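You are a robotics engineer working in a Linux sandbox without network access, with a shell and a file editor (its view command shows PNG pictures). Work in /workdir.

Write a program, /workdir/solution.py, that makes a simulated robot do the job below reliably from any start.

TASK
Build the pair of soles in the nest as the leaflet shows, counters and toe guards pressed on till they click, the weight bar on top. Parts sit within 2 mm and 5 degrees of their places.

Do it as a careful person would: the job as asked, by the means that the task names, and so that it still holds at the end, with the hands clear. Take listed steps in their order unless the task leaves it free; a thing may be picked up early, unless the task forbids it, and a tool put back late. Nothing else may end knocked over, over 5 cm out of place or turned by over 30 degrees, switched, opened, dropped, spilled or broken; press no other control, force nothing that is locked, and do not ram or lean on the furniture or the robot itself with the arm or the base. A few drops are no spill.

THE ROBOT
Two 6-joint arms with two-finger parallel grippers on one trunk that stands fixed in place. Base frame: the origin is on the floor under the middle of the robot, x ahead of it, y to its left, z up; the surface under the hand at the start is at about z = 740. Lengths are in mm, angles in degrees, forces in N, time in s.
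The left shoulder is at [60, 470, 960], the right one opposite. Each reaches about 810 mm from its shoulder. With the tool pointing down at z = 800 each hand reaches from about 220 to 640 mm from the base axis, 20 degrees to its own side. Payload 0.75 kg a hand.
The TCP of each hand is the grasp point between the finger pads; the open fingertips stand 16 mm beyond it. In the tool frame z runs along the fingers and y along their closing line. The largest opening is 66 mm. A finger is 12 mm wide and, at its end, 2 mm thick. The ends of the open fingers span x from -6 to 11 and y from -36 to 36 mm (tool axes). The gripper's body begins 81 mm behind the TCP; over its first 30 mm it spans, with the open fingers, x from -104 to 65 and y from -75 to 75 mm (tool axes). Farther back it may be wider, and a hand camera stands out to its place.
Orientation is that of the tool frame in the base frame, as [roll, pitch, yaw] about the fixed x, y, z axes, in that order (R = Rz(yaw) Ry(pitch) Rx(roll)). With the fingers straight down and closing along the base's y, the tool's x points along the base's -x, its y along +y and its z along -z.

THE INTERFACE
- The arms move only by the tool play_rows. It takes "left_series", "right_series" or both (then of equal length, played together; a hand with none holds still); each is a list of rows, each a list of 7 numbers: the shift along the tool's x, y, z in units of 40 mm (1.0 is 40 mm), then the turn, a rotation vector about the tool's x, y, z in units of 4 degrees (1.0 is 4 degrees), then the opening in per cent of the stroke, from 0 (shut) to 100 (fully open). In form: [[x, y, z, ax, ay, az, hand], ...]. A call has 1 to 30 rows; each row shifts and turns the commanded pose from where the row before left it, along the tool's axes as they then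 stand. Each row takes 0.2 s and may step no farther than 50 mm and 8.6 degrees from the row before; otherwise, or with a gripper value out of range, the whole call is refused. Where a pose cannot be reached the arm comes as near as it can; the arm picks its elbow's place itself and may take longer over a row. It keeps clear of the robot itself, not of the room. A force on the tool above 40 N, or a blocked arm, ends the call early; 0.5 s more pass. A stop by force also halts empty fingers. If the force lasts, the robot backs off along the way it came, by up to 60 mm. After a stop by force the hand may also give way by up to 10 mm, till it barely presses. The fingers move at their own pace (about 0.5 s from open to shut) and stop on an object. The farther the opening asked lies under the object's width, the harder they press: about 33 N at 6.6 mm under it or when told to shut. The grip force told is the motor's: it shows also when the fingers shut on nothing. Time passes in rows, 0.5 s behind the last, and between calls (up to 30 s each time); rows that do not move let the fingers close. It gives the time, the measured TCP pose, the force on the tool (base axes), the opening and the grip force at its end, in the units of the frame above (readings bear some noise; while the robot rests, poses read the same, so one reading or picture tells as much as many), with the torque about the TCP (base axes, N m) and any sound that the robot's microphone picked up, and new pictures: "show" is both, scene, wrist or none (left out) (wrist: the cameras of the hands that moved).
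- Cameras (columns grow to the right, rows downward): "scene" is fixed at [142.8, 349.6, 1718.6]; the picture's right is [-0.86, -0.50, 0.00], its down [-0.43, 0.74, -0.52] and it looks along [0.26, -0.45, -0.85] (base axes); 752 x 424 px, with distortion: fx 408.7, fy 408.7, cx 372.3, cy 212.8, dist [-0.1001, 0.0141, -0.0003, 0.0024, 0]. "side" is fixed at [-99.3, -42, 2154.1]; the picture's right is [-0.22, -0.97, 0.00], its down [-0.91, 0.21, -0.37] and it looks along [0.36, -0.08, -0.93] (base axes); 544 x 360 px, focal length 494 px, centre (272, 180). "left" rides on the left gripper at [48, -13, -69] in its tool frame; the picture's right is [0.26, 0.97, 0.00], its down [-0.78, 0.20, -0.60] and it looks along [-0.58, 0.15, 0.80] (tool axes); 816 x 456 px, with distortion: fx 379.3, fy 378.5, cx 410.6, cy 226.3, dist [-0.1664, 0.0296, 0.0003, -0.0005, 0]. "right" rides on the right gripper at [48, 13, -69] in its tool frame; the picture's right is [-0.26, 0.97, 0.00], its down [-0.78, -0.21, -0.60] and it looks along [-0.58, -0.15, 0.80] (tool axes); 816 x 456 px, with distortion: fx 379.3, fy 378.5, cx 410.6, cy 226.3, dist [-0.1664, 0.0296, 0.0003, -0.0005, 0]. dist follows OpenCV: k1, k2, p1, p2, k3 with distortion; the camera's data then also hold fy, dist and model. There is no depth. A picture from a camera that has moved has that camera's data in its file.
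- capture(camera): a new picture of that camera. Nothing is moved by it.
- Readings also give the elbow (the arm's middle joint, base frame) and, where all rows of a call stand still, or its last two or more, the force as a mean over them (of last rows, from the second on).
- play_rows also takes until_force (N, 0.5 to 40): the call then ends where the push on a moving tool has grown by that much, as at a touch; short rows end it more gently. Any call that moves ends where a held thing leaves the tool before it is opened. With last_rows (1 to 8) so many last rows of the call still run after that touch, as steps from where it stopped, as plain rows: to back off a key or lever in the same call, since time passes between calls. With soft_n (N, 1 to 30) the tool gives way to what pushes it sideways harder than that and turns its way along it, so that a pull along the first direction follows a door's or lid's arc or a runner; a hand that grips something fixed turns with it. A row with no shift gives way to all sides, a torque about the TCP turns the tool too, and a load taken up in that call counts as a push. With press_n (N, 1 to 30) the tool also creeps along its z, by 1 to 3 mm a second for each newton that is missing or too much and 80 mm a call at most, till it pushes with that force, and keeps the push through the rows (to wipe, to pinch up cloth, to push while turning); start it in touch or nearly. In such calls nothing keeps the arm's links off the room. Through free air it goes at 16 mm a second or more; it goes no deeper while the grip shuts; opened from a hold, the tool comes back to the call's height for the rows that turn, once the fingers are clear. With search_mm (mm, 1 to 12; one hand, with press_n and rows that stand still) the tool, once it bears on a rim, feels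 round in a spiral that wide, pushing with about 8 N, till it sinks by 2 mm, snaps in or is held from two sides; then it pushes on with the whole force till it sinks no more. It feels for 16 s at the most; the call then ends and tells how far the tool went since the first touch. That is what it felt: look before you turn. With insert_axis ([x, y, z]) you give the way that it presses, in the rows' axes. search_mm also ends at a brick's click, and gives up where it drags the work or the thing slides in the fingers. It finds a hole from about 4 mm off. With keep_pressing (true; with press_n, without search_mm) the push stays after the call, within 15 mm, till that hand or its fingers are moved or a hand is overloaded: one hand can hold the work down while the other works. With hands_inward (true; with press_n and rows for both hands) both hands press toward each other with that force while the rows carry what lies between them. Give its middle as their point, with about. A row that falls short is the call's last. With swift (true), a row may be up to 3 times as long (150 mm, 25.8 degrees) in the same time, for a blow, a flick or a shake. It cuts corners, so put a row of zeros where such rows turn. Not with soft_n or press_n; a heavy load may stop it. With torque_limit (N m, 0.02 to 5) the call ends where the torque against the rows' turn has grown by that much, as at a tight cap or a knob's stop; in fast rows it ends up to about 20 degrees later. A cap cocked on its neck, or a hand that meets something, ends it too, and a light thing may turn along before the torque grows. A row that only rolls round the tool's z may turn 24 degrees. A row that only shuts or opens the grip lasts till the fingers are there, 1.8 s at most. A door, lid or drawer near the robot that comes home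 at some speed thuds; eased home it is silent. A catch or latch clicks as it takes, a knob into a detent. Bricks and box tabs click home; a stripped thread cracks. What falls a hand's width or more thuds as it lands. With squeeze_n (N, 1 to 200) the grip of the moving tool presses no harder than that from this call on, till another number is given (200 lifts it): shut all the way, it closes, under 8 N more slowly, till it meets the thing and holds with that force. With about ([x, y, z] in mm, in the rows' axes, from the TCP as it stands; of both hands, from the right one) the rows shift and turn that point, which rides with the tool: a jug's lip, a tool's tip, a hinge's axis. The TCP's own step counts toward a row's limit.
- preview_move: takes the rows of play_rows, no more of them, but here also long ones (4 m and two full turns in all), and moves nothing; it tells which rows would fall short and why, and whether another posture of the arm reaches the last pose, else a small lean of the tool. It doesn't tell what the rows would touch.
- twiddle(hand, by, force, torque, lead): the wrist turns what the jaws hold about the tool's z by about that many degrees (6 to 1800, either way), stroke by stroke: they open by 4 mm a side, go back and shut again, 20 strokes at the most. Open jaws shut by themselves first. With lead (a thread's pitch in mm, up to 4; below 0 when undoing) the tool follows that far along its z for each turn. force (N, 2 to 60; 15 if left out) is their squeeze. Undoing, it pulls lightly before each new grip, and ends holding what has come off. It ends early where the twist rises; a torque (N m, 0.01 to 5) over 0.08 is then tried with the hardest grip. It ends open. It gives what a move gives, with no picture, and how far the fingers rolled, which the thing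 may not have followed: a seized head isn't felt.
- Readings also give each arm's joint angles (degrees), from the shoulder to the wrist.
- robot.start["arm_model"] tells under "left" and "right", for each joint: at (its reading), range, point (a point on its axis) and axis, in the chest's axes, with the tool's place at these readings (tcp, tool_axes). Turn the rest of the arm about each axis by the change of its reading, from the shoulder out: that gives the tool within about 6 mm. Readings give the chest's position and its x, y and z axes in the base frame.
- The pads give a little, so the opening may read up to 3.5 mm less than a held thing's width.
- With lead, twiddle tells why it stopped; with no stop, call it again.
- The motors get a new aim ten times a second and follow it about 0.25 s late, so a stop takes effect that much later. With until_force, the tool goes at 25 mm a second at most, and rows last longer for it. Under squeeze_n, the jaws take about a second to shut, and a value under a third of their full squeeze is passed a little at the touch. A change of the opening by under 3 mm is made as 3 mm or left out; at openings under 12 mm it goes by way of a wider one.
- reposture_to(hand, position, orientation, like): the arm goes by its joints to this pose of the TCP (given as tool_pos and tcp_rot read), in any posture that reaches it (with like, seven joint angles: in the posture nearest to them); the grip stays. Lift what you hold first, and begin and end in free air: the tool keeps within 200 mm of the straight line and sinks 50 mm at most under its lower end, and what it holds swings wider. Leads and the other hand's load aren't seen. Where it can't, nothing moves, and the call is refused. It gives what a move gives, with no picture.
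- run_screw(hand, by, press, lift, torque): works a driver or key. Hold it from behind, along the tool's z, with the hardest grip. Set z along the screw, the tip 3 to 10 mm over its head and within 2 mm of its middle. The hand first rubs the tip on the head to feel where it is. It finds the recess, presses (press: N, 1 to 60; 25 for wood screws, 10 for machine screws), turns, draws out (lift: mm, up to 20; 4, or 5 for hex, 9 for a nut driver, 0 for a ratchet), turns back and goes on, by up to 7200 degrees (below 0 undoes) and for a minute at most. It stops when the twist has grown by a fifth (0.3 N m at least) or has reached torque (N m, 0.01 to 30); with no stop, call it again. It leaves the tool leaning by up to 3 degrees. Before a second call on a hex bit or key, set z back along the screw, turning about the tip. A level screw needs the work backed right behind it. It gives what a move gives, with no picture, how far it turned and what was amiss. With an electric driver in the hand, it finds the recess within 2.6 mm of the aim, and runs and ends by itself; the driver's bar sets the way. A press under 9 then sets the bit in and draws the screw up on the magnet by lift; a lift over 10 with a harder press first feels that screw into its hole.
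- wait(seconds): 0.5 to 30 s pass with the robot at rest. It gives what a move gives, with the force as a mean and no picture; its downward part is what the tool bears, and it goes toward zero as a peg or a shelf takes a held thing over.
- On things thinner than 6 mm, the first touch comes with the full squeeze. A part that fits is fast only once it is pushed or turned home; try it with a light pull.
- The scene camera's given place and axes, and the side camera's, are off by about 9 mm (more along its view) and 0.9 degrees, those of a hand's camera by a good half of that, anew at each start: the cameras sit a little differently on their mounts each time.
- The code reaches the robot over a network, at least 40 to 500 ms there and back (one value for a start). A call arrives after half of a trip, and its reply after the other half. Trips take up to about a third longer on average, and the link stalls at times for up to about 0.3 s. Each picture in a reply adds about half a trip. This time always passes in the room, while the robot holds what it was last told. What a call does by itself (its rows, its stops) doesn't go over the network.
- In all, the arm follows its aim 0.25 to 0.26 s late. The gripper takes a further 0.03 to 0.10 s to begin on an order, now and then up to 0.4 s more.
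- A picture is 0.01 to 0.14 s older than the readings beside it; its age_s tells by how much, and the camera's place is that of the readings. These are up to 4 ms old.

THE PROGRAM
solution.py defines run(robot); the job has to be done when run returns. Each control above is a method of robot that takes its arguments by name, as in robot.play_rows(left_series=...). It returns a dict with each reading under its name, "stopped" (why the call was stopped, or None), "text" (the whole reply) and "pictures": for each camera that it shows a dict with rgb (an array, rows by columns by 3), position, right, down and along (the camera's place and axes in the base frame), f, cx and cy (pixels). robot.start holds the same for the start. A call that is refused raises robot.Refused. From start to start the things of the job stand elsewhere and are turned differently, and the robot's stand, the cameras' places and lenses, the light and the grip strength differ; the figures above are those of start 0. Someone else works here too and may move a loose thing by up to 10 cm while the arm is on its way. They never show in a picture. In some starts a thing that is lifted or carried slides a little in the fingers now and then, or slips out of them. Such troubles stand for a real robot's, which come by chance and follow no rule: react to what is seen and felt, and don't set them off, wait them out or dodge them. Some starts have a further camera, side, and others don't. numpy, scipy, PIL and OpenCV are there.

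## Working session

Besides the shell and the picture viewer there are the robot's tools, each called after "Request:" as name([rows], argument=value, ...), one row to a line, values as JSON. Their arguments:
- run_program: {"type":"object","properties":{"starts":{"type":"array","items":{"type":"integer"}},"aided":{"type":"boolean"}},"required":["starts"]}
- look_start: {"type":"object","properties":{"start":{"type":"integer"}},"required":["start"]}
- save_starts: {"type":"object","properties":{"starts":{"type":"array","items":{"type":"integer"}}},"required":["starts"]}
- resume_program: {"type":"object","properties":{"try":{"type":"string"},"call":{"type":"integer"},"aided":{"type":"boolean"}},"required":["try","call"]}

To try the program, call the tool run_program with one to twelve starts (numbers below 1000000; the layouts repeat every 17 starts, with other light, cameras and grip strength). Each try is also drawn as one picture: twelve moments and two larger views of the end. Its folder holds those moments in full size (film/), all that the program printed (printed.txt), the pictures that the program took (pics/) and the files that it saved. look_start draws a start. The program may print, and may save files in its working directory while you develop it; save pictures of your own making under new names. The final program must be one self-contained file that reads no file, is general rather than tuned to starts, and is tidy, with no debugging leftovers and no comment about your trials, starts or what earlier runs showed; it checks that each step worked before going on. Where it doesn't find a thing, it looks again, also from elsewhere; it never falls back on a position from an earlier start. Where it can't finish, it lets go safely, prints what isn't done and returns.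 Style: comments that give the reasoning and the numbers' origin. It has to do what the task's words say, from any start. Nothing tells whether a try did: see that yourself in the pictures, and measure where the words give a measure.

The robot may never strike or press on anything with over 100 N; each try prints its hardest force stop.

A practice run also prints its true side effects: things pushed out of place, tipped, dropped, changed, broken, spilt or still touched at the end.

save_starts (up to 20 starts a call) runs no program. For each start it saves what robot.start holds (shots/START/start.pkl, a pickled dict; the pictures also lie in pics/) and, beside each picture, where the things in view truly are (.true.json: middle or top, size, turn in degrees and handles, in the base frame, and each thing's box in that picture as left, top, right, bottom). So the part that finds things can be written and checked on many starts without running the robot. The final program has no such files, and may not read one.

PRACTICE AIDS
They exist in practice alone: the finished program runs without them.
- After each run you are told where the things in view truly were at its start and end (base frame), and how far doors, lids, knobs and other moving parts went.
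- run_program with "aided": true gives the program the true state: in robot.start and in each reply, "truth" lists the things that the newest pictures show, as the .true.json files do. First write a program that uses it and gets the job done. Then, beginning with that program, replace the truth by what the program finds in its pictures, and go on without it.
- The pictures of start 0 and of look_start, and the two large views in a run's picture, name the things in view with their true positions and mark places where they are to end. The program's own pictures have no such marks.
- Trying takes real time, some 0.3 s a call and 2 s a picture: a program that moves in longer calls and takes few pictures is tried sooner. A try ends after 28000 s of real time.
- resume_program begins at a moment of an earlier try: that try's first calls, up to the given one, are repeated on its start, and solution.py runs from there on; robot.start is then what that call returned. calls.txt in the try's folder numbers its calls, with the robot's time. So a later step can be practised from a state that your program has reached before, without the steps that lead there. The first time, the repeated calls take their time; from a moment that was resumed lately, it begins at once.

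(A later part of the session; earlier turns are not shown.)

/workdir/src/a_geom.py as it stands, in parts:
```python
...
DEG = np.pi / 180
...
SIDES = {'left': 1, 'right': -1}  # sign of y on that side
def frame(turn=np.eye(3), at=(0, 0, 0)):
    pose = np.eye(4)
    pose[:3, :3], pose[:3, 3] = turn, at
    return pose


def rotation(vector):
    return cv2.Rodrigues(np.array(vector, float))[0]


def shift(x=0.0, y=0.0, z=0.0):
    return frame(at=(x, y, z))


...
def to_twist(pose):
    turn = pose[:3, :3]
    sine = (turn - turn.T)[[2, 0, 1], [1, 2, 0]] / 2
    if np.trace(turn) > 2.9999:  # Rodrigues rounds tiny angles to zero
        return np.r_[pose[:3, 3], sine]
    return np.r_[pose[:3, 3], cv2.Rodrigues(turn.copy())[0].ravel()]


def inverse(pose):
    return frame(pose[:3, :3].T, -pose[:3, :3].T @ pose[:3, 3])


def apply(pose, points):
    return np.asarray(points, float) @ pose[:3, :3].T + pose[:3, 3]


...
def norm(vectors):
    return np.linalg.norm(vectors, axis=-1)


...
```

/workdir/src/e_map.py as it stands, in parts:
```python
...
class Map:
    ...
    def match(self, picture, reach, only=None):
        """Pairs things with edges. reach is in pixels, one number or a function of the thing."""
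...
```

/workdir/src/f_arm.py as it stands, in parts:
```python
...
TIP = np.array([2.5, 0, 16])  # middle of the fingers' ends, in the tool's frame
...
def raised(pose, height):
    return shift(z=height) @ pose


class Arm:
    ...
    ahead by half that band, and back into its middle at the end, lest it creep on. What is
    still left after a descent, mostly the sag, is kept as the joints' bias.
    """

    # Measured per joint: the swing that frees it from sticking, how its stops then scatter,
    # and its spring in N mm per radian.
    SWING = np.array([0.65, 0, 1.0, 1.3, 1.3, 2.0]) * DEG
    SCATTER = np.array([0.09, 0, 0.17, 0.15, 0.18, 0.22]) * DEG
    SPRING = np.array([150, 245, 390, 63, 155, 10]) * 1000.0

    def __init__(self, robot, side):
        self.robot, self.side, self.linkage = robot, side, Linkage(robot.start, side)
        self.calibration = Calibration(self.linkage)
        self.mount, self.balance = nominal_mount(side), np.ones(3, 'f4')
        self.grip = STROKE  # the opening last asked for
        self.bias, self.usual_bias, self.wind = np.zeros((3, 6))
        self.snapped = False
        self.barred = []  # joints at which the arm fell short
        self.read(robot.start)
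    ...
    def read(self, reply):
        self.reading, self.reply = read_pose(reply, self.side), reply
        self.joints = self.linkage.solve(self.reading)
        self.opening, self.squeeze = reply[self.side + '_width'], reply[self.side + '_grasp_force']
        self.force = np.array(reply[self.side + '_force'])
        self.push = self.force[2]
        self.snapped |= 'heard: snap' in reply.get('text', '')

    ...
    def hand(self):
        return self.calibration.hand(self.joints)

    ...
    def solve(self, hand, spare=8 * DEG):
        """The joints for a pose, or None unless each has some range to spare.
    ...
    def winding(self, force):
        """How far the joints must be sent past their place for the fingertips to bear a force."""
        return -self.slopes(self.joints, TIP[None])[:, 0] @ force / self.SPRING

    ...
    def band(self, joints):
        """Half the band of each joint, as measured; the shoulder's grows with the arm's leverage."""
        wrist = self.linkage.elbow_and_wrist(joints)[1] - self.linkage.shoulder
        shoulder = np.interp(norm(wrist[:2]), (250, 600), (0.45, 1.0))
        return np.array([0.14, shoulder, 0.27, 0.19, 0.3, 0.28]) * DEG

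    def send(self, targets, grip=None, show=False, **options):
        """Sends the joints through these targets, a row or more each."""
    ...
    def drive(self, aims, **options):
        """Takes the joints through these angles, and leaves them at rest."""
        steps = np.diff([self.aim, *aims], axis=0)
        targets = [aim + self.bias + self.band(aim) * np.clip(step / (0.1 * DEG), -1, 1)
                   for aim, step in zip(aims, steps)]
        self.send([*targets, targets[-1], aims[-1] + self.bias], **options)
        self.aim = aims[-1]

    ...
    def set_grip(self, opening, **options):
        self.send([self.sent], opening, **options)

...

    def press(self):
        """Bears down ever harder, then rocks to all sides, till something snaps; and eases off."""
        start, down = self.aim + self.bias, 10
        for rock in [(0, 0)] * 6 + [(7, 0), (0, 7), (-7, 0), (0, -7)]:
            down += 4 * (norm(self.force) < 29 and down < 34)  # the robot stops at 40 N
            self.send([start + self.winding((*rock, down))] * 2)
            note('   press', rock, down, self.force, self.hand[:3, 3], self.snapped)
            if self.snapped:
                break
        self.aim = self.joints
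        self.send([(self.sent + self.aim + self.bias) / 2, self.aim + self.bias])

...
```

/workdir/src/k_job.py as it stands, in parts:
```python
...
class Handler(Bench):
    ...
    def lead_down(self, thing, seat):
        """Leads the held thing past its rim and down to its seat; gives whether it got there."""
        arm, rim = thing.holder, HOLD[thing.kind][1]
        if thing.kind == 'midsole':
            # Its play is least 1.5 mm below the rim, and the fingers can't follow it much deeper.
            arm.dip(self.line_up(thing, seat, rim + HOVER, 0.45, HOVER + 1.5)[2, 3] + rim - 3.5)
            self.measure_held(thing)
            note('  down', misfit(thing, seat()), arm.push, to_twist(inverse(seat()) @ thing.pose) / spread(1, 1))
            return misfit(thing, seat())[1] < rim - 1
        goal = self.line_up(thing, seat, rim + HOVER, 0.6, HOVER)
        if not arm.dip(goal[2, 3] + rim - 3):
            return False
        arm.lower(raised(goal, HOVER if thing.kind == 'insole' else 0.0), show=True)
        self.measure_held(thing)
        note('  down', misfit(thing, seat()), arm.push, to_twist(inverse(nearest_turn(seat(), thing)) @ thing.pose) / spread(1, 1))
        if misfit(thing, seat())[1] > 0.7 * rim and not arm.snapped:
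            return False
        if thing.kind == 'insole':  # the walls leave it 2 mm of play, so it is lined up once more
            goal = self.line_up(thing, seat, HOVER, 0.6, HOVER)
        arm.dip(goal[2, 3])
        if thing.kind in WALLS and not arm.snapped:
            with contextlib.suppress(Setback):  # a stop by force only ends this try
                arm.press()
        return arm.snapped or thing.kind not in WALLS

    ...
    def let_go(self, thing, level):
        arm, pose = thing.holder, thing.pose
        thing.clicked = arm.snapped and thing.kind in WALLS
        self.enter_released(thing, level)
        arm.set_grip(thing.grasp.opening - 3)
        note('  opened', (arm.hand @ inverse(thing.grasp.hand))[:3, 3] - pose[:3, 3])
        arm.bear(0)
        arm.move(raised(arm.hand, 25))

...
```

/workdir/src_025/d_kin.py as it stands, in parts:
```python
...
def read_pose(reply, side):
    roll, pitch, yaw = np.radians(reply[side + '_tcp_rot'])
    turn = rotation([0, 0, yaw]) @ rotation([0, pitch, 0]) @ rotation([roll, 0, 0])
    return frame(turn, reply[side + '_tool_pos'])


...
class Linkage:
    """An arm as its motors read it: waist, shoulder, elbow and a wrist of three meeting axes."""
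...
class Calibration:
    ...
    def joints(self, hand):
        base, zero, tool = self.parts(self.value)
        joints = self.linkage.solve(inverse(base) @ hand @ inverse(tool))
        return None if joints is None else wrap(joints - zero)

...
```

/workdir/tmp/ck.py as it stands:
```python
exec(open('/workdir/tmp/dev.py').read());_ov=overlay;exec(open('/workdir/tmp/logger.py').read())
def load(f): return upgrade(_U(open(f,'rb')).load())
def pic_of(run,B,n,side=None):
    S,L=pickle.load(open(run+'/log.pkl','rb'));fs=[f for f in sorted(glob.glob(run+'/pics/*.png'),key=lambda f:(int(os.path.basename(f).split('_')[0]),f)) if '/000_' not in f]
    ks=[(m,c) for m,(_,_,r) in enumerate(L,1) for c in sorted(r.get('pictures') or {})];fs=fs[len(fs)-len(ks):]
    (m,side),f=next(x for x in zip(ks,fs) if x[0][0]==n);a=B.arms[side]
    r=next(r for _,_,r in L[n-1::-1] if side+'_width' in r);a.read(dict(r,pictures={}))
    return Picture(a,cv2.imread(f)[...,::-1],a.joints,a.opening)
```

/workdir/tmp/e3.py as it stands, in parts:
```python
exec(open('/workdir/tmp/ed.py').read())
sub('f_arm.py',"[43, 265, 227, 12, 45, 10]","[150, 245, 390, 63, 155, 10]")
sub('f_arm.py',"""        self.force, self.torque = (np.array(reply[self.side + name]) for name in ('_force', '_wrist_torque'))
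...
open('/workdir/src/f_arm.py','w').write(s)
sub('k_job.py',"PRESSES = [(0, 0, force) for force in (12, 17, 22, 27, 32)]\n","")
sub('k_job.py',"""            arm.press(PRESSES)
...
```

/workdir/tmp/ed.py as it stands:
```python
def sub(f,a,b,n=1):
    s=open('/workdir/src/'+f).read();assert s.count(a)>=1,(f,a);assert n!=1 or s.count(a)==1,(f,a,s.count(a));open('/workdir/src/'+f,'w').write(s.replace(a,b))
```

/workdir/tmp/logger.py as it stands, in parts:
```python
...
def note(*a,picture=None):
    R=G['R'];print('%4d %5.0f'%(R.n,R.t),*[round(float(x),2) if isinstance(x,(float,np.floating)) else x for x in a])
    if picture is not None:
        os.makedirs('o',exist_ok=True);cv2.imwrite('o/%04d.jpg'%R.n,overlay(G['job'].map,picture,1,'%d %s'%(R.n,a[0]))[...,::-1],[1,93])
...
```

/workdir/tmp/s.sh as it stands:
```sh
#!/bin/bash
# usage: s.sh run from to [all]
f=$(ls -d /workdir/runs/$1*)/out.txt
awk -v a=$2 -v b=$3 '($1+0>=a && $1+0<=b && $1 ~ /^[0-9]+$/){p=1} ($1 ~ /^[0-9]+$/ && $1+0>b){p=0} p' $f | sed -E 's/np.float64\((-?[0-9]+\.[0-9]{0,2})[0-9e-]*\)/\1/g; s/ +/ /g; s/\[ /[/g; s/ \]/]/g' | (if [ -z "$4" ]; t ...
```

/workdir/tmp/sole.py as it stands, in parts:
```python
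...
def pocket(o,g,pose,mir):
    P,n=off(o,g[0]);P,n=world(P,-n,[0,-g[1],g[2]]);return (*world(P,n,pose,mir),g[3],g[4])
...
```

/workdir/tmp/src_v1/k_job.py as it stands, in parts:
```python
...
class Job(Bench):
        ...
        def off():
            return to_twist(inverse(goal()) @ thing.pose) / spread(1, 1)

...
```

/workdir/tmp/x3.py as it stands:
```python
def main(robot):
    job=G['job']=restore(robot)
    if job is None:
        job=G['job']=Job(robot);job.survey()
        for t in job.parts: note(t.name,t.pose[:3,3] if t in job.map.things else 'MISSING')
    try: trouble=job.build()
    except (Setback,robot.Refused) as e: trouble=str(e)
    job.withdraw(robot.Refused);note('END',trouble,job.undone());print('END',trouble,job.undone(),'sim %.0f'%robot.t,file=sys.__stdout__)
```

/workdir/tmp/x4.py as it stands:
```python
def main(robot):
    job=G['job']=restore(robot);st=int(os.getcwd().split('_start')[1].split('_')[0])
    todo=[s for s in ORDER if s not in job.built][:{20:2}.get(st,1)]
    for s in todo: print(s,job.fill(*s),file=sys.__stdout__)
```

```bash
cd /workdir; for r in 025_start19 025_start26 025_start27 025_start29 028_start19; do echo == $r; awk '/heel counter (left|right) \[/{p=1} /insole (left|right) \[/{p=0} p' runs/$r/out.txt | grep -E "heel counter|press|snap|  down| dip|let go|opened|after" | sed -E 's/ +/ /g; s/np.float64\((-?[0-9]+\.[0-9]{0,2})[0-9e-]*\)/\1/g' | cut -c1-110 ; done
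```

```text
== 025_start19
 410 961 heel counter left [730.68 162.05 739.95] cost inf None None
 410 961 carry left heel counter [730.68 162.05 739.95] left [240. 80. 740.] 135.0
 419 986 dip 1.72 1.1
 420 987 dip -4.07 -0.9
 426 1004 dip -0.87 0.1
 427 1005 opened [ 0.93 0.76 -3.66]
 428 1006 heel counter left [238.2 79.81 740. ] cost 1.47 right -10.0
 437 1031 dip 0.37 -0.3
 449 1052 dip 3.72 0.6
 450 1054 dip 1.34 0.6
 451 1055 dip -1.93 -0.1
 452 1056 down [0.53 1.42] 0.5
 453 1058 dip 1.6 -0.6
 454 1059 dip 1.4 0.8
 455 1060 dip 1.31 1.0
 456 1061 dip 0.9 3.2
 457 1063 dip 1.11 3.2
 ## heard: snap
 458 1064 press 10 [1.6, 3.5, 13.6] [270.21 -65.04 793.79] True
 459 1066 let go [0.34 0.43] [ 0.1 0.05 0.33 0.04 0.19 -0.43]
 460 1067 opened [0.22 1.07 0.94]
 463 1076 after (148, 175) [ 1.31 -0.17] [ 0.51 0.11 -0.27 0.21 0.03 -1.54] [297.07 -54.69 757.52]
 463 1076 RESULT heel counter left True
 463 1076 heel counter right [ 539.49 -336.76 739.92] cost 0.03 right 0.0
 468 1088 dip -0.73 -0.1
 477 1103 dip 0.77 1.3
 478 1104 dip 0.27 2.1
 479 1106 down [1.12 0.3 ] 4.7
 480 1108 press 10 [1.9, 4.3, 9.1] [ 270.84 -143.89 791.3 ] False
 481 1109 press 15 [1.9, 3.1, 12.7] [ 270.66 -144.19 791.21] False
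 482 1111 press 20 [-1.0, 1.0, 14.6] [ 270.46 -144.4 791.12] False
 483 1112 press 25 [2.8, 6.5, 23.1] [ 270.55 -144.39 790.91] False
 484 1114 press 30 [5.4, 11.3, 26.0] [ 270.44 -144.49 790.81] False
 485 1115 press 35 [2.8, 6.5, 28.2] [ 270.24 -144.58 790.71] False
 490 1123 dip 1.88 0.8
 491 1124 dip 0.49 0.4
 492 1126 down [0.43 0.56] 0.4
 493 1127 dip 0.17 0.3
 494 1129 press 10 [-0.7, 3.3, 8.4] [ 270.05 -145.23 791.75] False
 495 1130 press 15 [-0.7, 0.9, 9.3] [ 269.97 -145.34 791.46] False
 496 1132 press 20 [0.5, 4.6, 16.1] [ 269.67 -145.14 790.95] False
 497 1133 press 25 [0.7, 4.5, 19.3] [ 269.57 -145.24 790.85] False
 498 1135 press 30 [4.7, 10.1, 26.0] [ 269.48 -145.24 790.76] False
 499 1136 press 35 [1.5, 6.8, 30.2] [ 269.38 -145.44 790.66] False
 506 1147 dip 0.69 0.1
 507 1149 dip -0.5 -0.9
 508 1150 down [0.57 1. ] 1.7
 509 1152 press 10 [4.1, 8.9, 7.9] [ 269.34 -145.42 791.45] False
 510 1153 press 15 [0.7, 2.5, 9.6] [ 269.14 -145.62 791.35] False
 511 1155 press 20 [0.5, 1.8, 11.9] [ 268.94 -145.82 790.96] False
 512 1156 press 25 [2.0, 3.8, 18.0] [ 268.84 -145.62 790.56] False
 513 1158 press 30 [4.9, 11.2, 21.3] [ 268.74 -145.72 790.54] False
 514 1159 press 35 [1.2, 4.5, 21.6] [ 268.55 -145.92 790.45] False
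 521 1170 dip 2.77 1.7
 522 1171 dip -0.3 0.8
 523 1172 down [1.55 2.25] 1.1
 524 1174 dip -0.12 0.4
 525 1176 press 10 [2.1, 3.6, 10.2] [ 269.28 -144.65 791.52] False
 ## heard: snap
 526 1177 press 15 [0.1, 1.1, 9.3] [ 269.67 -144.54 790.71] True
 527 1178 let go [ 0.82 -1.83] [ 0.17 0.51 -2.01 -0.04 -0.36 0.55]
 528 1180 opened [-0.16 -1.49 0.81]
 531 1188 after (129, 171) [ 0.83 -0.07] [-0.16 0.2 -0.2 0.11 0.22 0.82] [ 296.91 -156.41 757.77]
 531 1188 RESULT heel counter right True
== 025_start26
 541 1154 heel counter left [475.3 71.54 740.02] cost 19.28 left 10.0
 541 1154 carry left heel counter [475.3 71.54 740.02] left [280. 20. 740.] 0.0
 550 1183 dip 1.52 2.2
 551 1184 dip 1.32 5.0
 552 1185 dip 1.01 2.7
 553 1186 dip 0.41 4.8
 554 1188 opened [ 0.26 -0.36 0.29]
 555 1189 heel counter left [279.82 18.7 740. ] cost 1.25 right 0.0
 565 1215 dip 0.0 -0.2
 572 1226 dip 2.79 2.5
 573 1227 dip 0.48 1.3
 574 1228 down [0.95 1.63] 1.2
 575 1230 dip 0.32 2.1
 576 1232 press 10 [1.2, 4.0, 10.3] [ 236.92 -132.47 791.12] False
 577 1233 press 15 [1.8, 4.1, 16.8] [ 237. -132.67 790.91] False
 578 1234 press 20 [2.2, 7.2, 18.8] [ 237.31 -132.85 790.82] False
 579 1236 press 25 [4.0, 11.9, 23.0] [ 237.42 -133.15 790.82] False
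 580 1237 press 30 [1.8, 4.8, 25.8] [ 237.2 -133.54 790.42] False
 581 1239 press 35 [2.0, 10.2, 31.0] [ 237.43 -133.81 790.24] False
 589 1249 dip 0.31 2.1
 590 1251 down [1.09 0.85] 1.9
 ## heard: snap
 591 1253 press 10 [0.4, -2.2, 9.0] [ 237.65 -131.35 790.44] True
 592 1254 let go [ 2.65 -0.01] [ 1.02 1.92 -0.2 0.3 -0.18 -0.89]
 593 1255 opened [-0.09 -0.15 -0.57]
 596 1264 after (162, 174) [ 1.78 -0.1 ] [-0.09 -0.25 -0.16 0.07 0.08 -2.19] [ 249.76 -106.44 757.71]
 596 1264 RESULT heel counter left True
 596 1264 heel counter right [ 515.09 -369.4 740. ] cost 1.42 right 0.0
 618 1301 dip 1.77 1.5
 619 1302 dip 0.26 0.4
 620 1304 down [0.77 1.2 ] 1.0
 621 1305 dip 1.03 1.8
 622 1306 dip 0.94 1.5
 623 1308 dip 0.63 5.8
 624 1309 dip -0.17 9.4
 ## heard: snap
 625 1310 press 10 [1.4, 1.9, 18.9] [ 232.33 -184.18 791.89] True
 626 1312 let go [ 0.79 -1.03] [ 0.31 0.65 -1.13 0.07 -0.13 0.16]
 627 1313 opened [-0.07 -0.65 1.12]
 630 1322 after (129, 168) [ 0.27 -0.27] [ 0.09 0.25 -0.35 -0.15 -0.03 0.01] [ 249.79 -206.75 757.58]
 630 1322 RESULT heel counter right True
== 025_start27
 491 1055 heel counter left [595.58 177.74 740.1 ] cost inf None None
 491 1055 carry left heel counter [595.58 177.74 740.1 ] left [240. 20. 740.] 90.0
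 496 1073 dip -1.11 0.1
 501 1084 opened [ 2.07 1.91 -1.13]
 502 1085 heel counter left [237.36 19.27 740. ] cost 1.56 right 0.0
 509 1105 dip 1.59 1.0
 510 1106 dip -1.56 0.0
 518 1121 dip 2.88 1.0
 519 1122 dip 0.8 1.8
 520 1123 dip -0.56 0.4
 521 1124 down [1.43 2.17] 0.4
 522 1126 dip 1.13 2.7
 523 1127 dip 1.25 2.1
 524 1128 dip 0.86 5.2
 525 1129 dip 0.86 6.1
 526 1131 dip 0.76 7.2
 ## heard: snap
 527 1132 press 10 [1.0, 1.4, 18.0] [ 234.38 -127.96 790.45] True
 528 1133 let go [2.15 0.49] [ 1.2 0.89 0.23 0.24 -0.63 -1.26]
 529 1134 opened [ 1. 1.37 -0.94]
 532 1143 after (154, 176) [0.74 0.05] [ 0.25 -0.04 -0.04 0.01 0.18 -0.89] [ 247.81 -102.43 757.85]
 532 1143 RESULT heel counter left True
 532 1143 heel counter right [ 583.73 -463.36 740.08] cost 2.29 right 10.0
 547 1172 dip 2.21 -0.1
 548 1174 dip 0.72 0.7
 549 1175 dip -0.65 -0.1
 550 1176 down [1.09 0.98] 2.3
 551 1178 dip 0.65 0.7
 552 1179 dip 0.44 4.4
 ## heard: snap
 553 1180 press 10 [-1.5, 1.4, 12.3] [ 235.54 -179.15 792.49] True
 554 1182 let go [ 1.19 -0.1 ] [ 0.46 0.97 -0.52 0.14 -0.67 -0.23]
 555 1183 opened [ 1.08 -0.07 0.88]
 558 1191 after (147, 173) [ 1.29 -0.04] [-0.44 0.65 -0.14 0.03 0.2 -0.94] [ 247.2 -204.81 757.84]
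 558 1191 RESULT heel counter right True
== 025_start29
 422 1079 heel counter left [516.41 249.9 739.93] cost 0.23 left 0.0
 438 1116 dip 0.44 1.3
 439 1118 down [0.54 1.04] 1.0
 440 1120 dip 0.82 2.1
 441 1122 dip 0.7 2.9
 442 1123 dip 0.5 3.7
 ## heard: snap
 443 1125 press 10 [3.4, -5.7, 16.5] [271.68 85.55 792.05] True
 444 1127 let go [1.72 0.34] [ 1.48 -0.83 -0.03 -0.09 -0.61 -0.04]
 445 1128 opened [-0.22 0.06 0.98]
 448 1138 after (159, 181) [0.71 0.1 ] [ 0.4 0.02 -0.03 0.15 -0.23 0.55] [298.89 98.01 757.59]
 448 1138 RESULT heel counter left True
 448 1138 heel counter right [ 558.12 -210.13 739.81] cost 1.63 right 0.0
 467 1183 dip 3.37 -0.2
 468 1185 dip 1.31 0.8
 469 1186 dip 1.21 0.8
 470 1188 dip -0.19 1.4
 471 1190 down [0.8 2.69] 2.1
 472 1191 dip 1.07 -0.2
 473 1193 dip 0.97 1.6
 474 1194 dip 0.86 1.9
 475 1196 dip 0.64 6.2
 476 1198 dip 0.14 7.7
 ## heard: snap
 477 1199 press 10 [-0.7, -2.2, 12.0] [278.8 19.1 792.41] True
 478 1201 let go [0.64 0.22] [-0.19 -0.56 0.1 -0.16 -0.21 -0.13]
 479 1202 opened [1.2 0.72 1.05]
 482 1212 after (148, 178) [0.39 0.15] [ 0.22 0.09 -0.02 0.31 -0.05 -0.29] [298.28 -2.69 757.74]
 482 1212 RESULT heel counter right True
== 028_start19
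 463 1076 heel counter right [ 539.49 -336.76 739.92] cost 0.03 right 0.0
 468 1088 dip -0.33 0.8
 483 1110 dip 1.25 1.3
 484 1111 dip -0.63 0.5
 485 1112 down [0.97 0.46] 2.7 [-0.25 0.78 0.28 -0.23 -0.26 0.23]
 486 1114 press (0, 0, 12) [1. 3. 9.6] [-0.28 0.01 0. ] [ 270.46 -144.11 792.75] False
 487 1115 press (0, 0, 17) [ 1.6 -1.2 13.3] [-0.3 0.09 -0.08] [ 270.58 -143.62 792.54] False
 488 1116 press (0, 0, 22) [-2.3 6.8 20.1] [-0.11 0.06 -0.11] [ 270.68 -144.62 791.64] False
 489 1117 press (0, 0, 27) [11. -9.3 28.6] [-0.77 -0.27 0.21] [ 269.45 -142.49 791.42] False
 ## heard: snap
 ## stopped stopped in row 3 (right hand): the force on the tool passed its limit at 40 N (the readings are fr
 490 1118 SETBACK stopped in row 3 (right hand): the force on the tool passed its limit at 40 N (the readings 
 491 1119 opened [ 0.47 -0.84 1. ]
 494 1128 after (130, 168) [ 1.43 -0.09] [-0.35 0.44 -0.31 0.18 0.35 -1.63] [ 297.69 -156.31 757.6 ]
 494 1128 RESULT heel counter right True
```

```bash
cd /workdir; python - <<'E'
import pickle,numpy as np
S,L=pickle.load(open('runs/029_start19/log.pkl','rb'))
for n in list(range(588,595)):
    name,kw,r=L[n-463-1]
    print(n,name,len(kw.get('right_series',[])),np.round(kw.get('right_series',[[0]])[0],2),r['time_s'],r['right_tool_pos'],r['right_tcp_rot'],r['right_force'],r['right_width'],r['right_grasp_force'],[l for l in r['text'].split('\n') if ':' not in l[:25] or 'heard' in l])
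E
tail -5 runs/029_start19/printed.txt
```

```text
588 play_rows 2 [ 0.05 -0.01  0.07  0.03  0.12  0.    0.  ] 1254.6 [276.4, -132.7, 791.9] [179.9, 2.1, -135.6] [1.5, 2.8, 25.8] 4.0 29.6 ["right joints allow a turn about the tool's z of: [160.0, -190.0]"]
589 play_rows 2 [ 0.05 -0.01  0.07  0.03  0.12  0.    0.  ] 1255.7 [276.3, -132.8, 791.8] [179.9, 2.1, -135.4] [0.4, 2.4, 28.1] 4.0 30.1 ["right joints allow a turn about the tool's z of: [160.0, -190.0]"]
590 play_rows 2 [ 0.05 -0.01  0.07  0.03  0.12  0.    0.  ] 1256.7 [276.5, -132.8, 791.8] [179.8, 2.1, -135.6] [3.4, 5.7, 30.8] 4.0 30.0 ["right joints allow a turn about the tool's z of: [160.0, -190.0]", 'heard: snap']
591 play_rows 2 [-0.22  0.06 -0.35 -0.14 -0.58 -0.02  0.  ] 1257.8 [276.6, -132.7, 792.1] [179.9, 2.2, -135.5] [4.8, 6.9, 1.3] 4.0 29.5 ["right joints allow a turn about the tool's z of: [160.0, -190.0]"]
592 play_rows 1 [ 0.   -0.    0.   -0.   -0.   -0.   17.27] 1258.8 [276.0, -132.6, 792.0] [179.7, 2.1, -135.5] [2.6, 2.9, -1.1] 12.0 0.1 ["right joints allow a turn about the tool's z of: [160.0, -190.0]"]
593 play_rows 3 [-0.08  0.07 -0.77 -0.12 -0.15 -0.1  17.27] 1260.0 [272.7, -136.4, 810.9] [179.9, 1.1, -135.4] [-1.3, -1.5, -3.8] 12.0 0.0 ["right joints allow a turn about the tool's z of: [160.0, -180.0]"]
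594 play_rows 9 [-9.0e-02  2.0e-02 -5.3e-01 -3.0e-02 -1.4e-01 -4.0e-02  1.0e+02] 1262.5 [282.2, -162.8, 867.7] [179.4, 1.6, -145.8] [1.8, 2.1, 1.7] 66.0 0.1 ["right joints allow a turn about the tool's z of: [150.0, -190.0]"]
('heel counter', 'right') None
```

```bash
cd /workdir; cat tmp/kfit.py | head -30; cat > tmp/lift.py <<'E'
exec(open('/workdir/tmp/dev.py').read())
import re
rows=[]
for run in sorted(glob.glob('/workdir/runs/025_*')):
    S,L=pickle.load(open(run+'/log.pkl','rb'))
    lk={s:Linkage(S,s) for s in SIDES}
    for l in open(run+'/out.txt'):
        m=re.match(r'\s*(\d+)\s+\d+\s+(opened|grip)',l)
        if not m: continue
        n=int(m[1])
        if n>=len(L): continue
        name,kw,r=L[n];side=next((s for s in SIDES if s+'_series' in kw),None)
        if not side or len(kw[side+'_series'])!=3: continue
        a,b=read_pose(L[n-1][2],side),read_pose(r,side)
        qa,qb=lk[side].solve(a),lk[side].solve(b);qw=lk[side].solve(raised(a,25))
        rad=a[:2,3]-lk[side].shoulder[:2];R=norm(rad);rad/=R;d=(b-a)[:3,3]
        rows.append([m[2]=='grip',side=='left',R,d[:2]@rad,np.cross(rad,d[:2]),d[2],*((qw-qa)/DEG),*((qb-qw)/DEG)])
A=np.array(rows,float)
for g in (0,1):
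  for lo,hi in ((200,400),(400,470),(470,540),(540,700)):
    m=(A[:,0]==g)&(A[:,2]>=lo)&(A[:,2]<hi)
    print(g,lo,m.sum(),'rad,tan,z',A[m,3:6].mean(0),A[m,3:6].std(0),'want',A[m,6:12].mean(0)[[1,2,4]],'err',A[m,12:].mean(0),A[m,12:].std(0))
E
python tmp/lift.py 2>&1 | grep -v Deprec
```

```text
exec(open('/workdir/tmp/ck.py').read())
import re
def series(run):
    S,L=pickle.load(open(run+'/log.pkl','rb'));K={s:Linkage(S,s) for s in SIDES};off=0
    cmd={s:read_pose(S,s) for s in SIDES}
    if S['time_s']>0:
        ck=sorted(glob.glob(run+'/ck/*'))[0];B=load(ck);cmd={s:a.command for s,a in B.arms.items()};off=int(os.path.basename(ck)[:4])
    out={}
    for n,(name,kw,r) in enumerate(L,1+off):
        if name!='play_rows': continue
        s='left' if 'left_series' in kw else 'right'
        for row in kw[s+'_series']: cmd[s]=cmd[s]@from_twist(np.array(row[:6])*spread(40,4))
        P=read_pose(r,s)
        if r['stopped'] or 'out of reach' in r['text']: cmd[s]=P;continue
        q=K[s].solve(P);qc=K[s].solve(cmd[s]);back=inverse(P)
        tw=np.array([to_twist(back@K[s].pose(q+d)) for d in np.eye(6)/1e4])*1e4
        tau=-tw@np.r_[back[:3,:3]@r[s+'_force'],back[:3,:3]@np.array(r[s+'_wrist_torque'])*1000]
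        out[n]=(s,(qc-q)/DEG,tau,q/DEG,r[s+'_force'])
    return out
if __name__=='__main__':
    o=series('/workdir/runs/028_start19')
    for n in range(483,490): print(n,*o[n][1:])
    X=[];Y=[]
    for run in sorted(glob.glob('/workdir/runs/025_start*')):
        o=series(run);ns=[int(l.split()[0]) for l in open(run+'/out.txt') if ' press ' in l]
        x=np.array([o[n][1]-o[n-1][1] for n in ns if n in o and n-1 in o]);y=np.array([o[n][2]-o[n-1][2] for n in ns if n in o and n-1 in o])
        if len(x): print(run[-7:],len(x),(x*y).sum(0)/(x*x).sum(0)/DEG/1000,np.std(y-x*(x*y).sum(0)/(x*x).sum(0),0))
  rows.append([m[2]=='grip',side=='left',R,d[:2]@rad,np.cross(rad,d[:2]),d[2],*((qw-qa)/DEG),*((qb-qw)/DEG)])
0 200 36 rad,tan,z [-3.2   0.59 19.24] [1.12 0.72 1.42] want [-3.66 -0.47  4.07] err [ 0.05  0.8   0.21  0.1  -0.16 -0.11] [0.11 0.23 0.19 0.25 0.24 0.41]
0 400 39 rad,tan,z [-2.93  0.2  18.01] [1.02 0.59 1.48] want [-3.23 -0.4   3.35] err [ 0.04  0.84  0.14 -0.01 -0.11 -0.02] [0.09 0.23 0.22 0.26 0.21 0.33]
0 470 39 rad,tan,z [-2.54  0.01 17.44] [1.29 0.71 1.97] want [-2.83 -0.26  2.79] err [ 0.02  0.84  0.05  0.02 -0.06 -0.  ] [0.06 0.27 0.3  0.34 0.21 0.31]
0 540 25 rad,tan,z [-2.33 -0.16 16.7 ] [1.07 0.69 1.96] want [-2.5  -0.37  2.64] err [-0.01  0.76  0.13 -0.02 -0.14  0.03] [0.07 0.28 0.38 0.25 0.3  0.3 ]
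1 200 47 rad,tan,z [-3.4   0.06 20.12] [1.03 0.9  1.5 ] want [-4.61 -0.22  4.49] err [ 0.01  0.85  0.16  0.09 -0.12 -0.08] [0.12 0.26 0.14 0.37 0.26 0.42]
1 400 20 rad,tan,z [-2.96 -0.19 18.2 ] [0.9  0.9  1.46] want [-3.42 -0.08  3.04] err [-0.03  0.85  0.11 -0.07 -0.12  0.04] [0.09 0.23 0.17 0.37 0.17 0.41]
1 470 30 rad,tan,z [-2.72  0.05 17.45] [1.1  0.87 1.79] want [-2.8  -0.18  2.87] err [ 0.    0.78  0.15 -0.02 -0.17  0.09] [0.09 0.23 0.28 0.23 0.27 0.3 ]
1 540 40 rad,tan,z [-2.44 -0.06 15.88] [1.17 0.6  2.53] want [-2.69 -0.02  2.59] err [-0.01  0.9  -0.02  0.01 -0.07 -0.03] [0.06 0.28 0.32 0.3  0.3  0.36]
```

```bash
cd /workdir; cat tmp/ed.py; python - <<'E'
exec(open('/workdir/tmp/ed.py').read())
sub('f_arm.py','''        steps = np.diff([self.aim, *aims], axis=0)
        targets = [aim + self.bias + self.band(aim) * np.clip(step / (0.1 * DEG), -1, 1)
                   for aim, step in zip(aims, steps)]
''','''        ways = np.clip(np.diff([self.aim, *aims], axis=0) / (0.1 * DEG), -1, 1)
        targets = [aim + self.bias + (self.band(aim) + self.RISE * (way < 0)) * way
                   for aim, way in zip(aims, ways)]
''')
sub('f_arm.py','''    SPRING = np.array([150, 245, 390, 63, 155, 10]) * 1000.0
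''','''    SPRING = np.array([150, 245, 390, 63, 155, 10]) * 1000.0
    RISE = np.array([0, 0.8, 0, 0, 0, 0]) * DEG  # on the way up the shoulder needs that much more
''')
sub('f_arm.py','''    def press(self):
        """Bears down ever harder, then rocks to all sides, till something snaps; and eases off."""
        start, down = self.aim + self.bias, 10
        for rock in [(0, 0)] * 6 + [(7, 0), (0, 7), (-7, 0), (0, -7)]:
            down += 4 * (norm(self.force) < 29 and down < 34)  # the robot stops at 40 N
            self.send([start + self.winding((*rock, down))] * 2)
            note('   press', rock, down, self.force, self.hand[:3, 3], self.snapped)
''','''    def press(self, pivot, axis):
        """Bears down ever harder, then also tips about an axis, till something snaps; and eases off."""
        tipped = shift(*pivot) @ frame(rotation(axis * DEG)) @ shift(*-pivot) @ self.hand
        start, turn, down = self.aim + self.bias, self.calibration.joints(tipped) - self.joints, 10
        for degrees in (0, 0, 1, 2, 3, 4, 5):
            down += 4 * (norm(self.force) < 27 and down < 30)  # the robot stops at 40 N
            self.send([start + degrees * turn + self.winding((0, 0, down))] * 2)
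            note('   press', degrees, down, self.force, self.hand[:3, 3], to_twist(inverse(tipped) @ self.hand)[3:] / DEG, self.snapped)
''')
sub('k_job.py','''            with contextlib.suppress(Setback):  # a stop by force only ends this try
                arm.press()
''','''            # Pressed at its bend a wall rears up at its ends, and clicks only once they are down too.
            foot = apply(thing.pose, [*apply(thing.grasp.hand, TIP)[:2], 0])
            inward = apply(thing.pose, thing.shape.outline).mean(0) - foot
            with contextlib.suppress(Setback):  # a stop by force only ends this try
                arm.press(foot, np.cross((0, 0, 1), inward) / norm(inward))
''')
sub('k_job.py','''        arm.set_grip(thing.grasp.opening - 3)
''','''        # A finger that grazed a fitted wall on its way up would drag the sole out of its pocket.
        arm.set_grip(thing.grasp.opening + (5 if thing.clicked else -3))
''')
E
python build.py tmp/x4.py
```

```text
def sub(f,a,b,n=1):
    s=open('/workdir/src/'+f).read();assert s.count(a)>=1,(f,a);assert n!=1 or s.count(a)==1,(f,a,s.count(a));open('/workdir/src/'+f,'w').write(s.replace(a,b))
```

Request:
resume_program(try="025_start19", call=463)

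```text
start 19: the program ran to its end; ended at 1131 s after 33 calls; force stops 0; side effects: none; picture: runs/030_start19/film.png
truly, at the start (base frame, mm): left outsole middle [368.0, 104.0, 745.0], turned -78.0 degrees; left midsole middle [359.0, 221.0, 747.0], turned -95.0 degrees; heel cushion middle [621.0, 342.0, 744.0], turned 2.0 degrees; ball pad middle [577.0, 89.0, 744.0], turned 71.0 degrees; side pad middle [662.0, 150.0, 744.0], turned 7.0 degrees; shank middle [317.0, 369.0, 742.0], turned 77.0 degrees; left insole middle [343.0, 313.0, 752.0], turned -90.0 degrees; right outsole middle [332.0, -317.0, 745.0], turned -99.0 degrees; right midsole middle [327.0, -429.0, 747.0], turned -91.0 degrees; heel cushion middle [609.0, -442.0, 744.0], turned -138.0 degrees; ball pad middle [475.0, -418.0, 744.0], turned -166.0 degrees; side pad middle [518.0, -414.0, 744.0], turned 105.0 degrees; shank middle [591.0, -236.0, 742.0], turned 99.0 degrees; right insole middle [338.0, -524.0, 752.0], turned -94.0 degrees; weight bar middle [515.0, -159.0, 746.0], turned -92.0 degrees; left heel counter middle [732.0, 164.0, 757.0], turned -174.0 degrees
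truly, at the end (base frame, mm): left outsole middle [370.0, -54.0, 753.0], turned -89.0 degrees; left midsole middle [369.0, -55.0, 759.0], turned -89.0 degrees; heel cushion middle [301.0, -56.0, 762.0], turned -27.0 degrees; ball pad middle [419.0, -70.0, 762.0], turned -86.0 degrees; shank middle [355.0, -52.0, 764.0], turned 90.0 degrees; left insole middle [343.0, 313.0, 752.0], turned -90.0 degrees; right outsole middle [371.0, -156.0, 753.0], turned -89.0 degrees; right midsole middle [371.0, -156.0, 759.0], turned -89.0 degrees; heel cushion middle [303.0, -157.0, 762.0], turned -139.0 degrees; ball pad middle [422.0, -139.0, 762.0], turned -90.0 degrees; side pad middle [413.0, -171.0, 762.0], turned 108.0 degrees; shank middle [358.0, -159.0, 764.0], turned 91.0 degrees; right insole middle [338.0, -524.0, 752.0], turned -94.0 degrees; weight bar middle [515.0, -159.0, 746.0], turned -92.0 degrees; left heel counter middle [300.0, -55.0, 775.0], turned -91.0 degrees; left toe guard middle [451.0, -53.0, 769.0], turned -91.0 degrees
('heel counter', 'right') None
```

```bash
cd /workdir; bash tmp/s.sh 030_start19 463 999 all | grep -v servo
```

```text
 463 1076 heel counter right [539.49 -336.76 739.92] cost 0.03 right 0.0
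 464 1080 view (75, 81) [-0.06 0.01 -0.02 0.01 -0.01 -0.54] [539.44 -336.73 739.9]
 465 1082 view (59, 61) [-0.07 0.15 -0.02 0.01 -0.01 0.65] [539.4 -336.58 739.88]
 468 1088 dip -0.52 0.3
 469 1089 grip 3.5 3.4 29.5 [-2.43 -1.07 -0.01] 0.1
 471 1095 held (45, 46) [-0.66 -1.2 -0.18 0.63 -0.29 -2.51] 3.5 [0.08 -0.16 -0.01 -0.02 0.01 0.04]
 478 1104 held (45, 47) [0.09 -0.06 -0.2 -0.15 -0.05 -0.33] 3.5 [-0.13 -0.05 0.01 -0.04 -0. 0.01]
 481 1108 held (44, 47) [0.06 -0.02 -0.1 -0.13 -0.12 -0.1] 3.5 [0.05 -0.09 -0.12 -0.02 0. 0.01]
 482 1109 dip 1.18 1.3
 483 1111 dip -0.79 -0.1
 484 1112 held (47, 47) [-0.1 -0.02 -0.11 -0.2 -0.16 0.27] 3.5 [-0.34 -0.2 -0.14 -0.08 0.07 0.12]
 484 1112 down [0.71 0.73] 3.4 [0.01 0.69 0.52 -0.09 -0.45 0.05]
 485 1114 dip 0.54 2.3
 486 1115 press 0 14 [-0.4 0.9 12.8] [270.68 -144.52 792.44] [0.99 0.19 -0.09] False
 487 1116 press 0 18 [-1.5 -1.4 15.5] [270.36 -144.61 791.74] [0.89 0.09 -0.29] False
 488 1117 press 1 22 [-2.3 -1.7 18.4] [270.46 -144.77 791.73] [0.18 -0.17 -0.12] False
 489 1118 press 2 26 [-2.5 -3.2 19.3] [270.55 -145.03 791.65] [-0.87 -0.14 -0.45] False
 490 1119 press 3 30 [-3.7 -4.4 22.9] [270.54 -145.28 791.37] [-1.79 -0.31 -0.38] False
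 ## heard: snap
 491 1120 press 4 30 [-3.6 -3.8 22.6] [271.23 -145.22 791.47] [-2.71 -0.59 -0.21] True
 492 1121 let go [1.73 -0.78] [-1.35 0.76 -2.6 1.36 3.03 0.23]
 493 1123 opened [0.54 -0.69 0.61]
 496 1131 after (158, 180) [0.86 -0.33] [0.11 0.51 -0.47 0.26 -0.01 -0.62] [297.57 -156.26 757.44]
 496 1131 RESULT heel counter right True
cpu 3.438972001 sim 1131.4
```

```bash
cd /workdir; bash tmp/s.sh 030_start19 463 484 all; cat tmp/q.py; python tmp/q.py 030_start19 1 10
```

```text
 463 1076 heel counter right [539.49 -336.76 739.92] cost 0.03 right 0.0
 464 1080 view (75, 81) [-0.06 0.01 -0.02 0.01 -0.01 -0.54] [539.44 -336.73 739.9]
 465 1082 view (59, 61) [-0.07 0.15 -0.02 0.01 -0.01 0.65] [539.4 -336.58 739.88]
 465 1082 servo [-0.68 -2.03] 2.25 1.22 0.03
 466 1085 servo [-0.29 -1.25] 1.35 1.25 0.01
 468 1088 dip -0.52 0.3
 469 1089 grip 3.5 3.4 29.5 [-2.43 -1.07 -0.01] 0.1
 471 1095 held (45, 46) [-0.66 -1.2 -0.18 0.63 -0.29 -2.51] 3.5 [0.08 -0.16 -0.01 -0.02 0.01 0.04]
 471 1095 servo [2.27 8.8] 10.63 12.2 0.99
 472 1097 servo [-0.16 3.41] 3.42 1.36 0.49
 473 1098 servo [-1.04 0.2] 1.23 0.67 0.98
 474 1100 servo [-0.98 -0.06] 1.03 0.75 0.91
 475 1101 servo [-0.75 -0.74] 1.22 1.04 1.16
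 476 1103 servo [-0.79 0.16] 0.81 1.15 0.91
 477 1104 servo [-0.46 -0.15] 0.55 1.02 0.84
 478 1104 held (45, 47) [0.09 -0.06 -0.2 -0.15 -0.05 -0.33] 3.5 [-0.13 -0.05 0.01 -0.04 -0. 0.01]
 478 1104 servo [-0.58 -0.4] 0.77 0.83 0.77
 479 1106 servo [0.11 1.14] 1.32 1.04 0.3
 480 1108 servo [0.28 -0.37] 0.64 0.6 0.43
 481 1108 held (44, 47) [0.06 -0.02 -0.1 -0.13 -0.12 -0.1] 3.5 [0.05 -0.09 -0.12 -0.02 0. 0.01]
 481 1108 servo [0.19 -0.12] 0.32 0.64 0.45
 482 1109 dip 1.18 1.3
 483 1111 dip -0.79 -0.1
 484 1112 held (47, 47) [-0.1 -0.02 -0.11 -0.2 -0.16 0.27] 3.5 [-0.34 -0.2 -0.14 -0.08 0.07 0.12]
 484 1112 down [0.71 0.73] 3.4 [0.01 0.69 0.52 -0.09 -0.45 0.05]
import pickle,sys,glob,numpy as np,os
np.set_printoptions(precision=2,suppress=True,linewidth=200)
run=glob.glob('/workdir/runs/'+sys.argv[1])[0];S,L=pickle.load(open(run+'/log.pkl','rb'))
off=int(os.path.basename(sorted(glob.glob(run+'/ck/*'))[0])[:4]) if S['time_s']>0 else 0
for n in range(int(sys.argv[2]),int(sys.argv[3])+1):
    name,kw,r=L[n-1-off]
    if name!='play_rows': print(n,name);continue
    s='left' if 'left_series' in kw else 'right';rows=np.array(kw[s+'_series'])
    print(n,r['time_s'],s,len(rows),'pos',r[s+'_tool_pos'],r[s+'_tcp_rot'],'F',r[s+'_force'],'w',r[s+'_width'],r[s+'_grasp_force'],r['stopped'] and r['stopped'][:60])
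    if len(sys.argv)>4: print(rows*[40,40,40,4,4,4,.66]);print(r[s+'_joint angles'] if s+'_joint angles' in r else '')Traceback (most recent call last):
  File "/workdir/tmp/q.py", line 6, in <module>
    name,kw,r=L[n-1-off]
              ~^^^^^^^^^
IndexError: list index out of range
```

```bash
cd /workdir; python - <<'E'
exec(open('/workdir/tmp/ed.py').read())
sub('f_arm.py','for degrees in (0, 0, 1, 2, 3, 4, 5):','for degrees in (0, 0, 1.5, 3, 4.5, 6, 7):')
E
python build.py tmp/x3.py; rm -rf src_031; cp -r src src_031; df -h /workdir | tail -1; free -m
```

```text
/dev/vda        252G  4.6G   77G   6% /
               total        used        free      shared  buff/cache   available
Mem:            3984         365        3575          13         280        3619
Swap:              0           0           0
```

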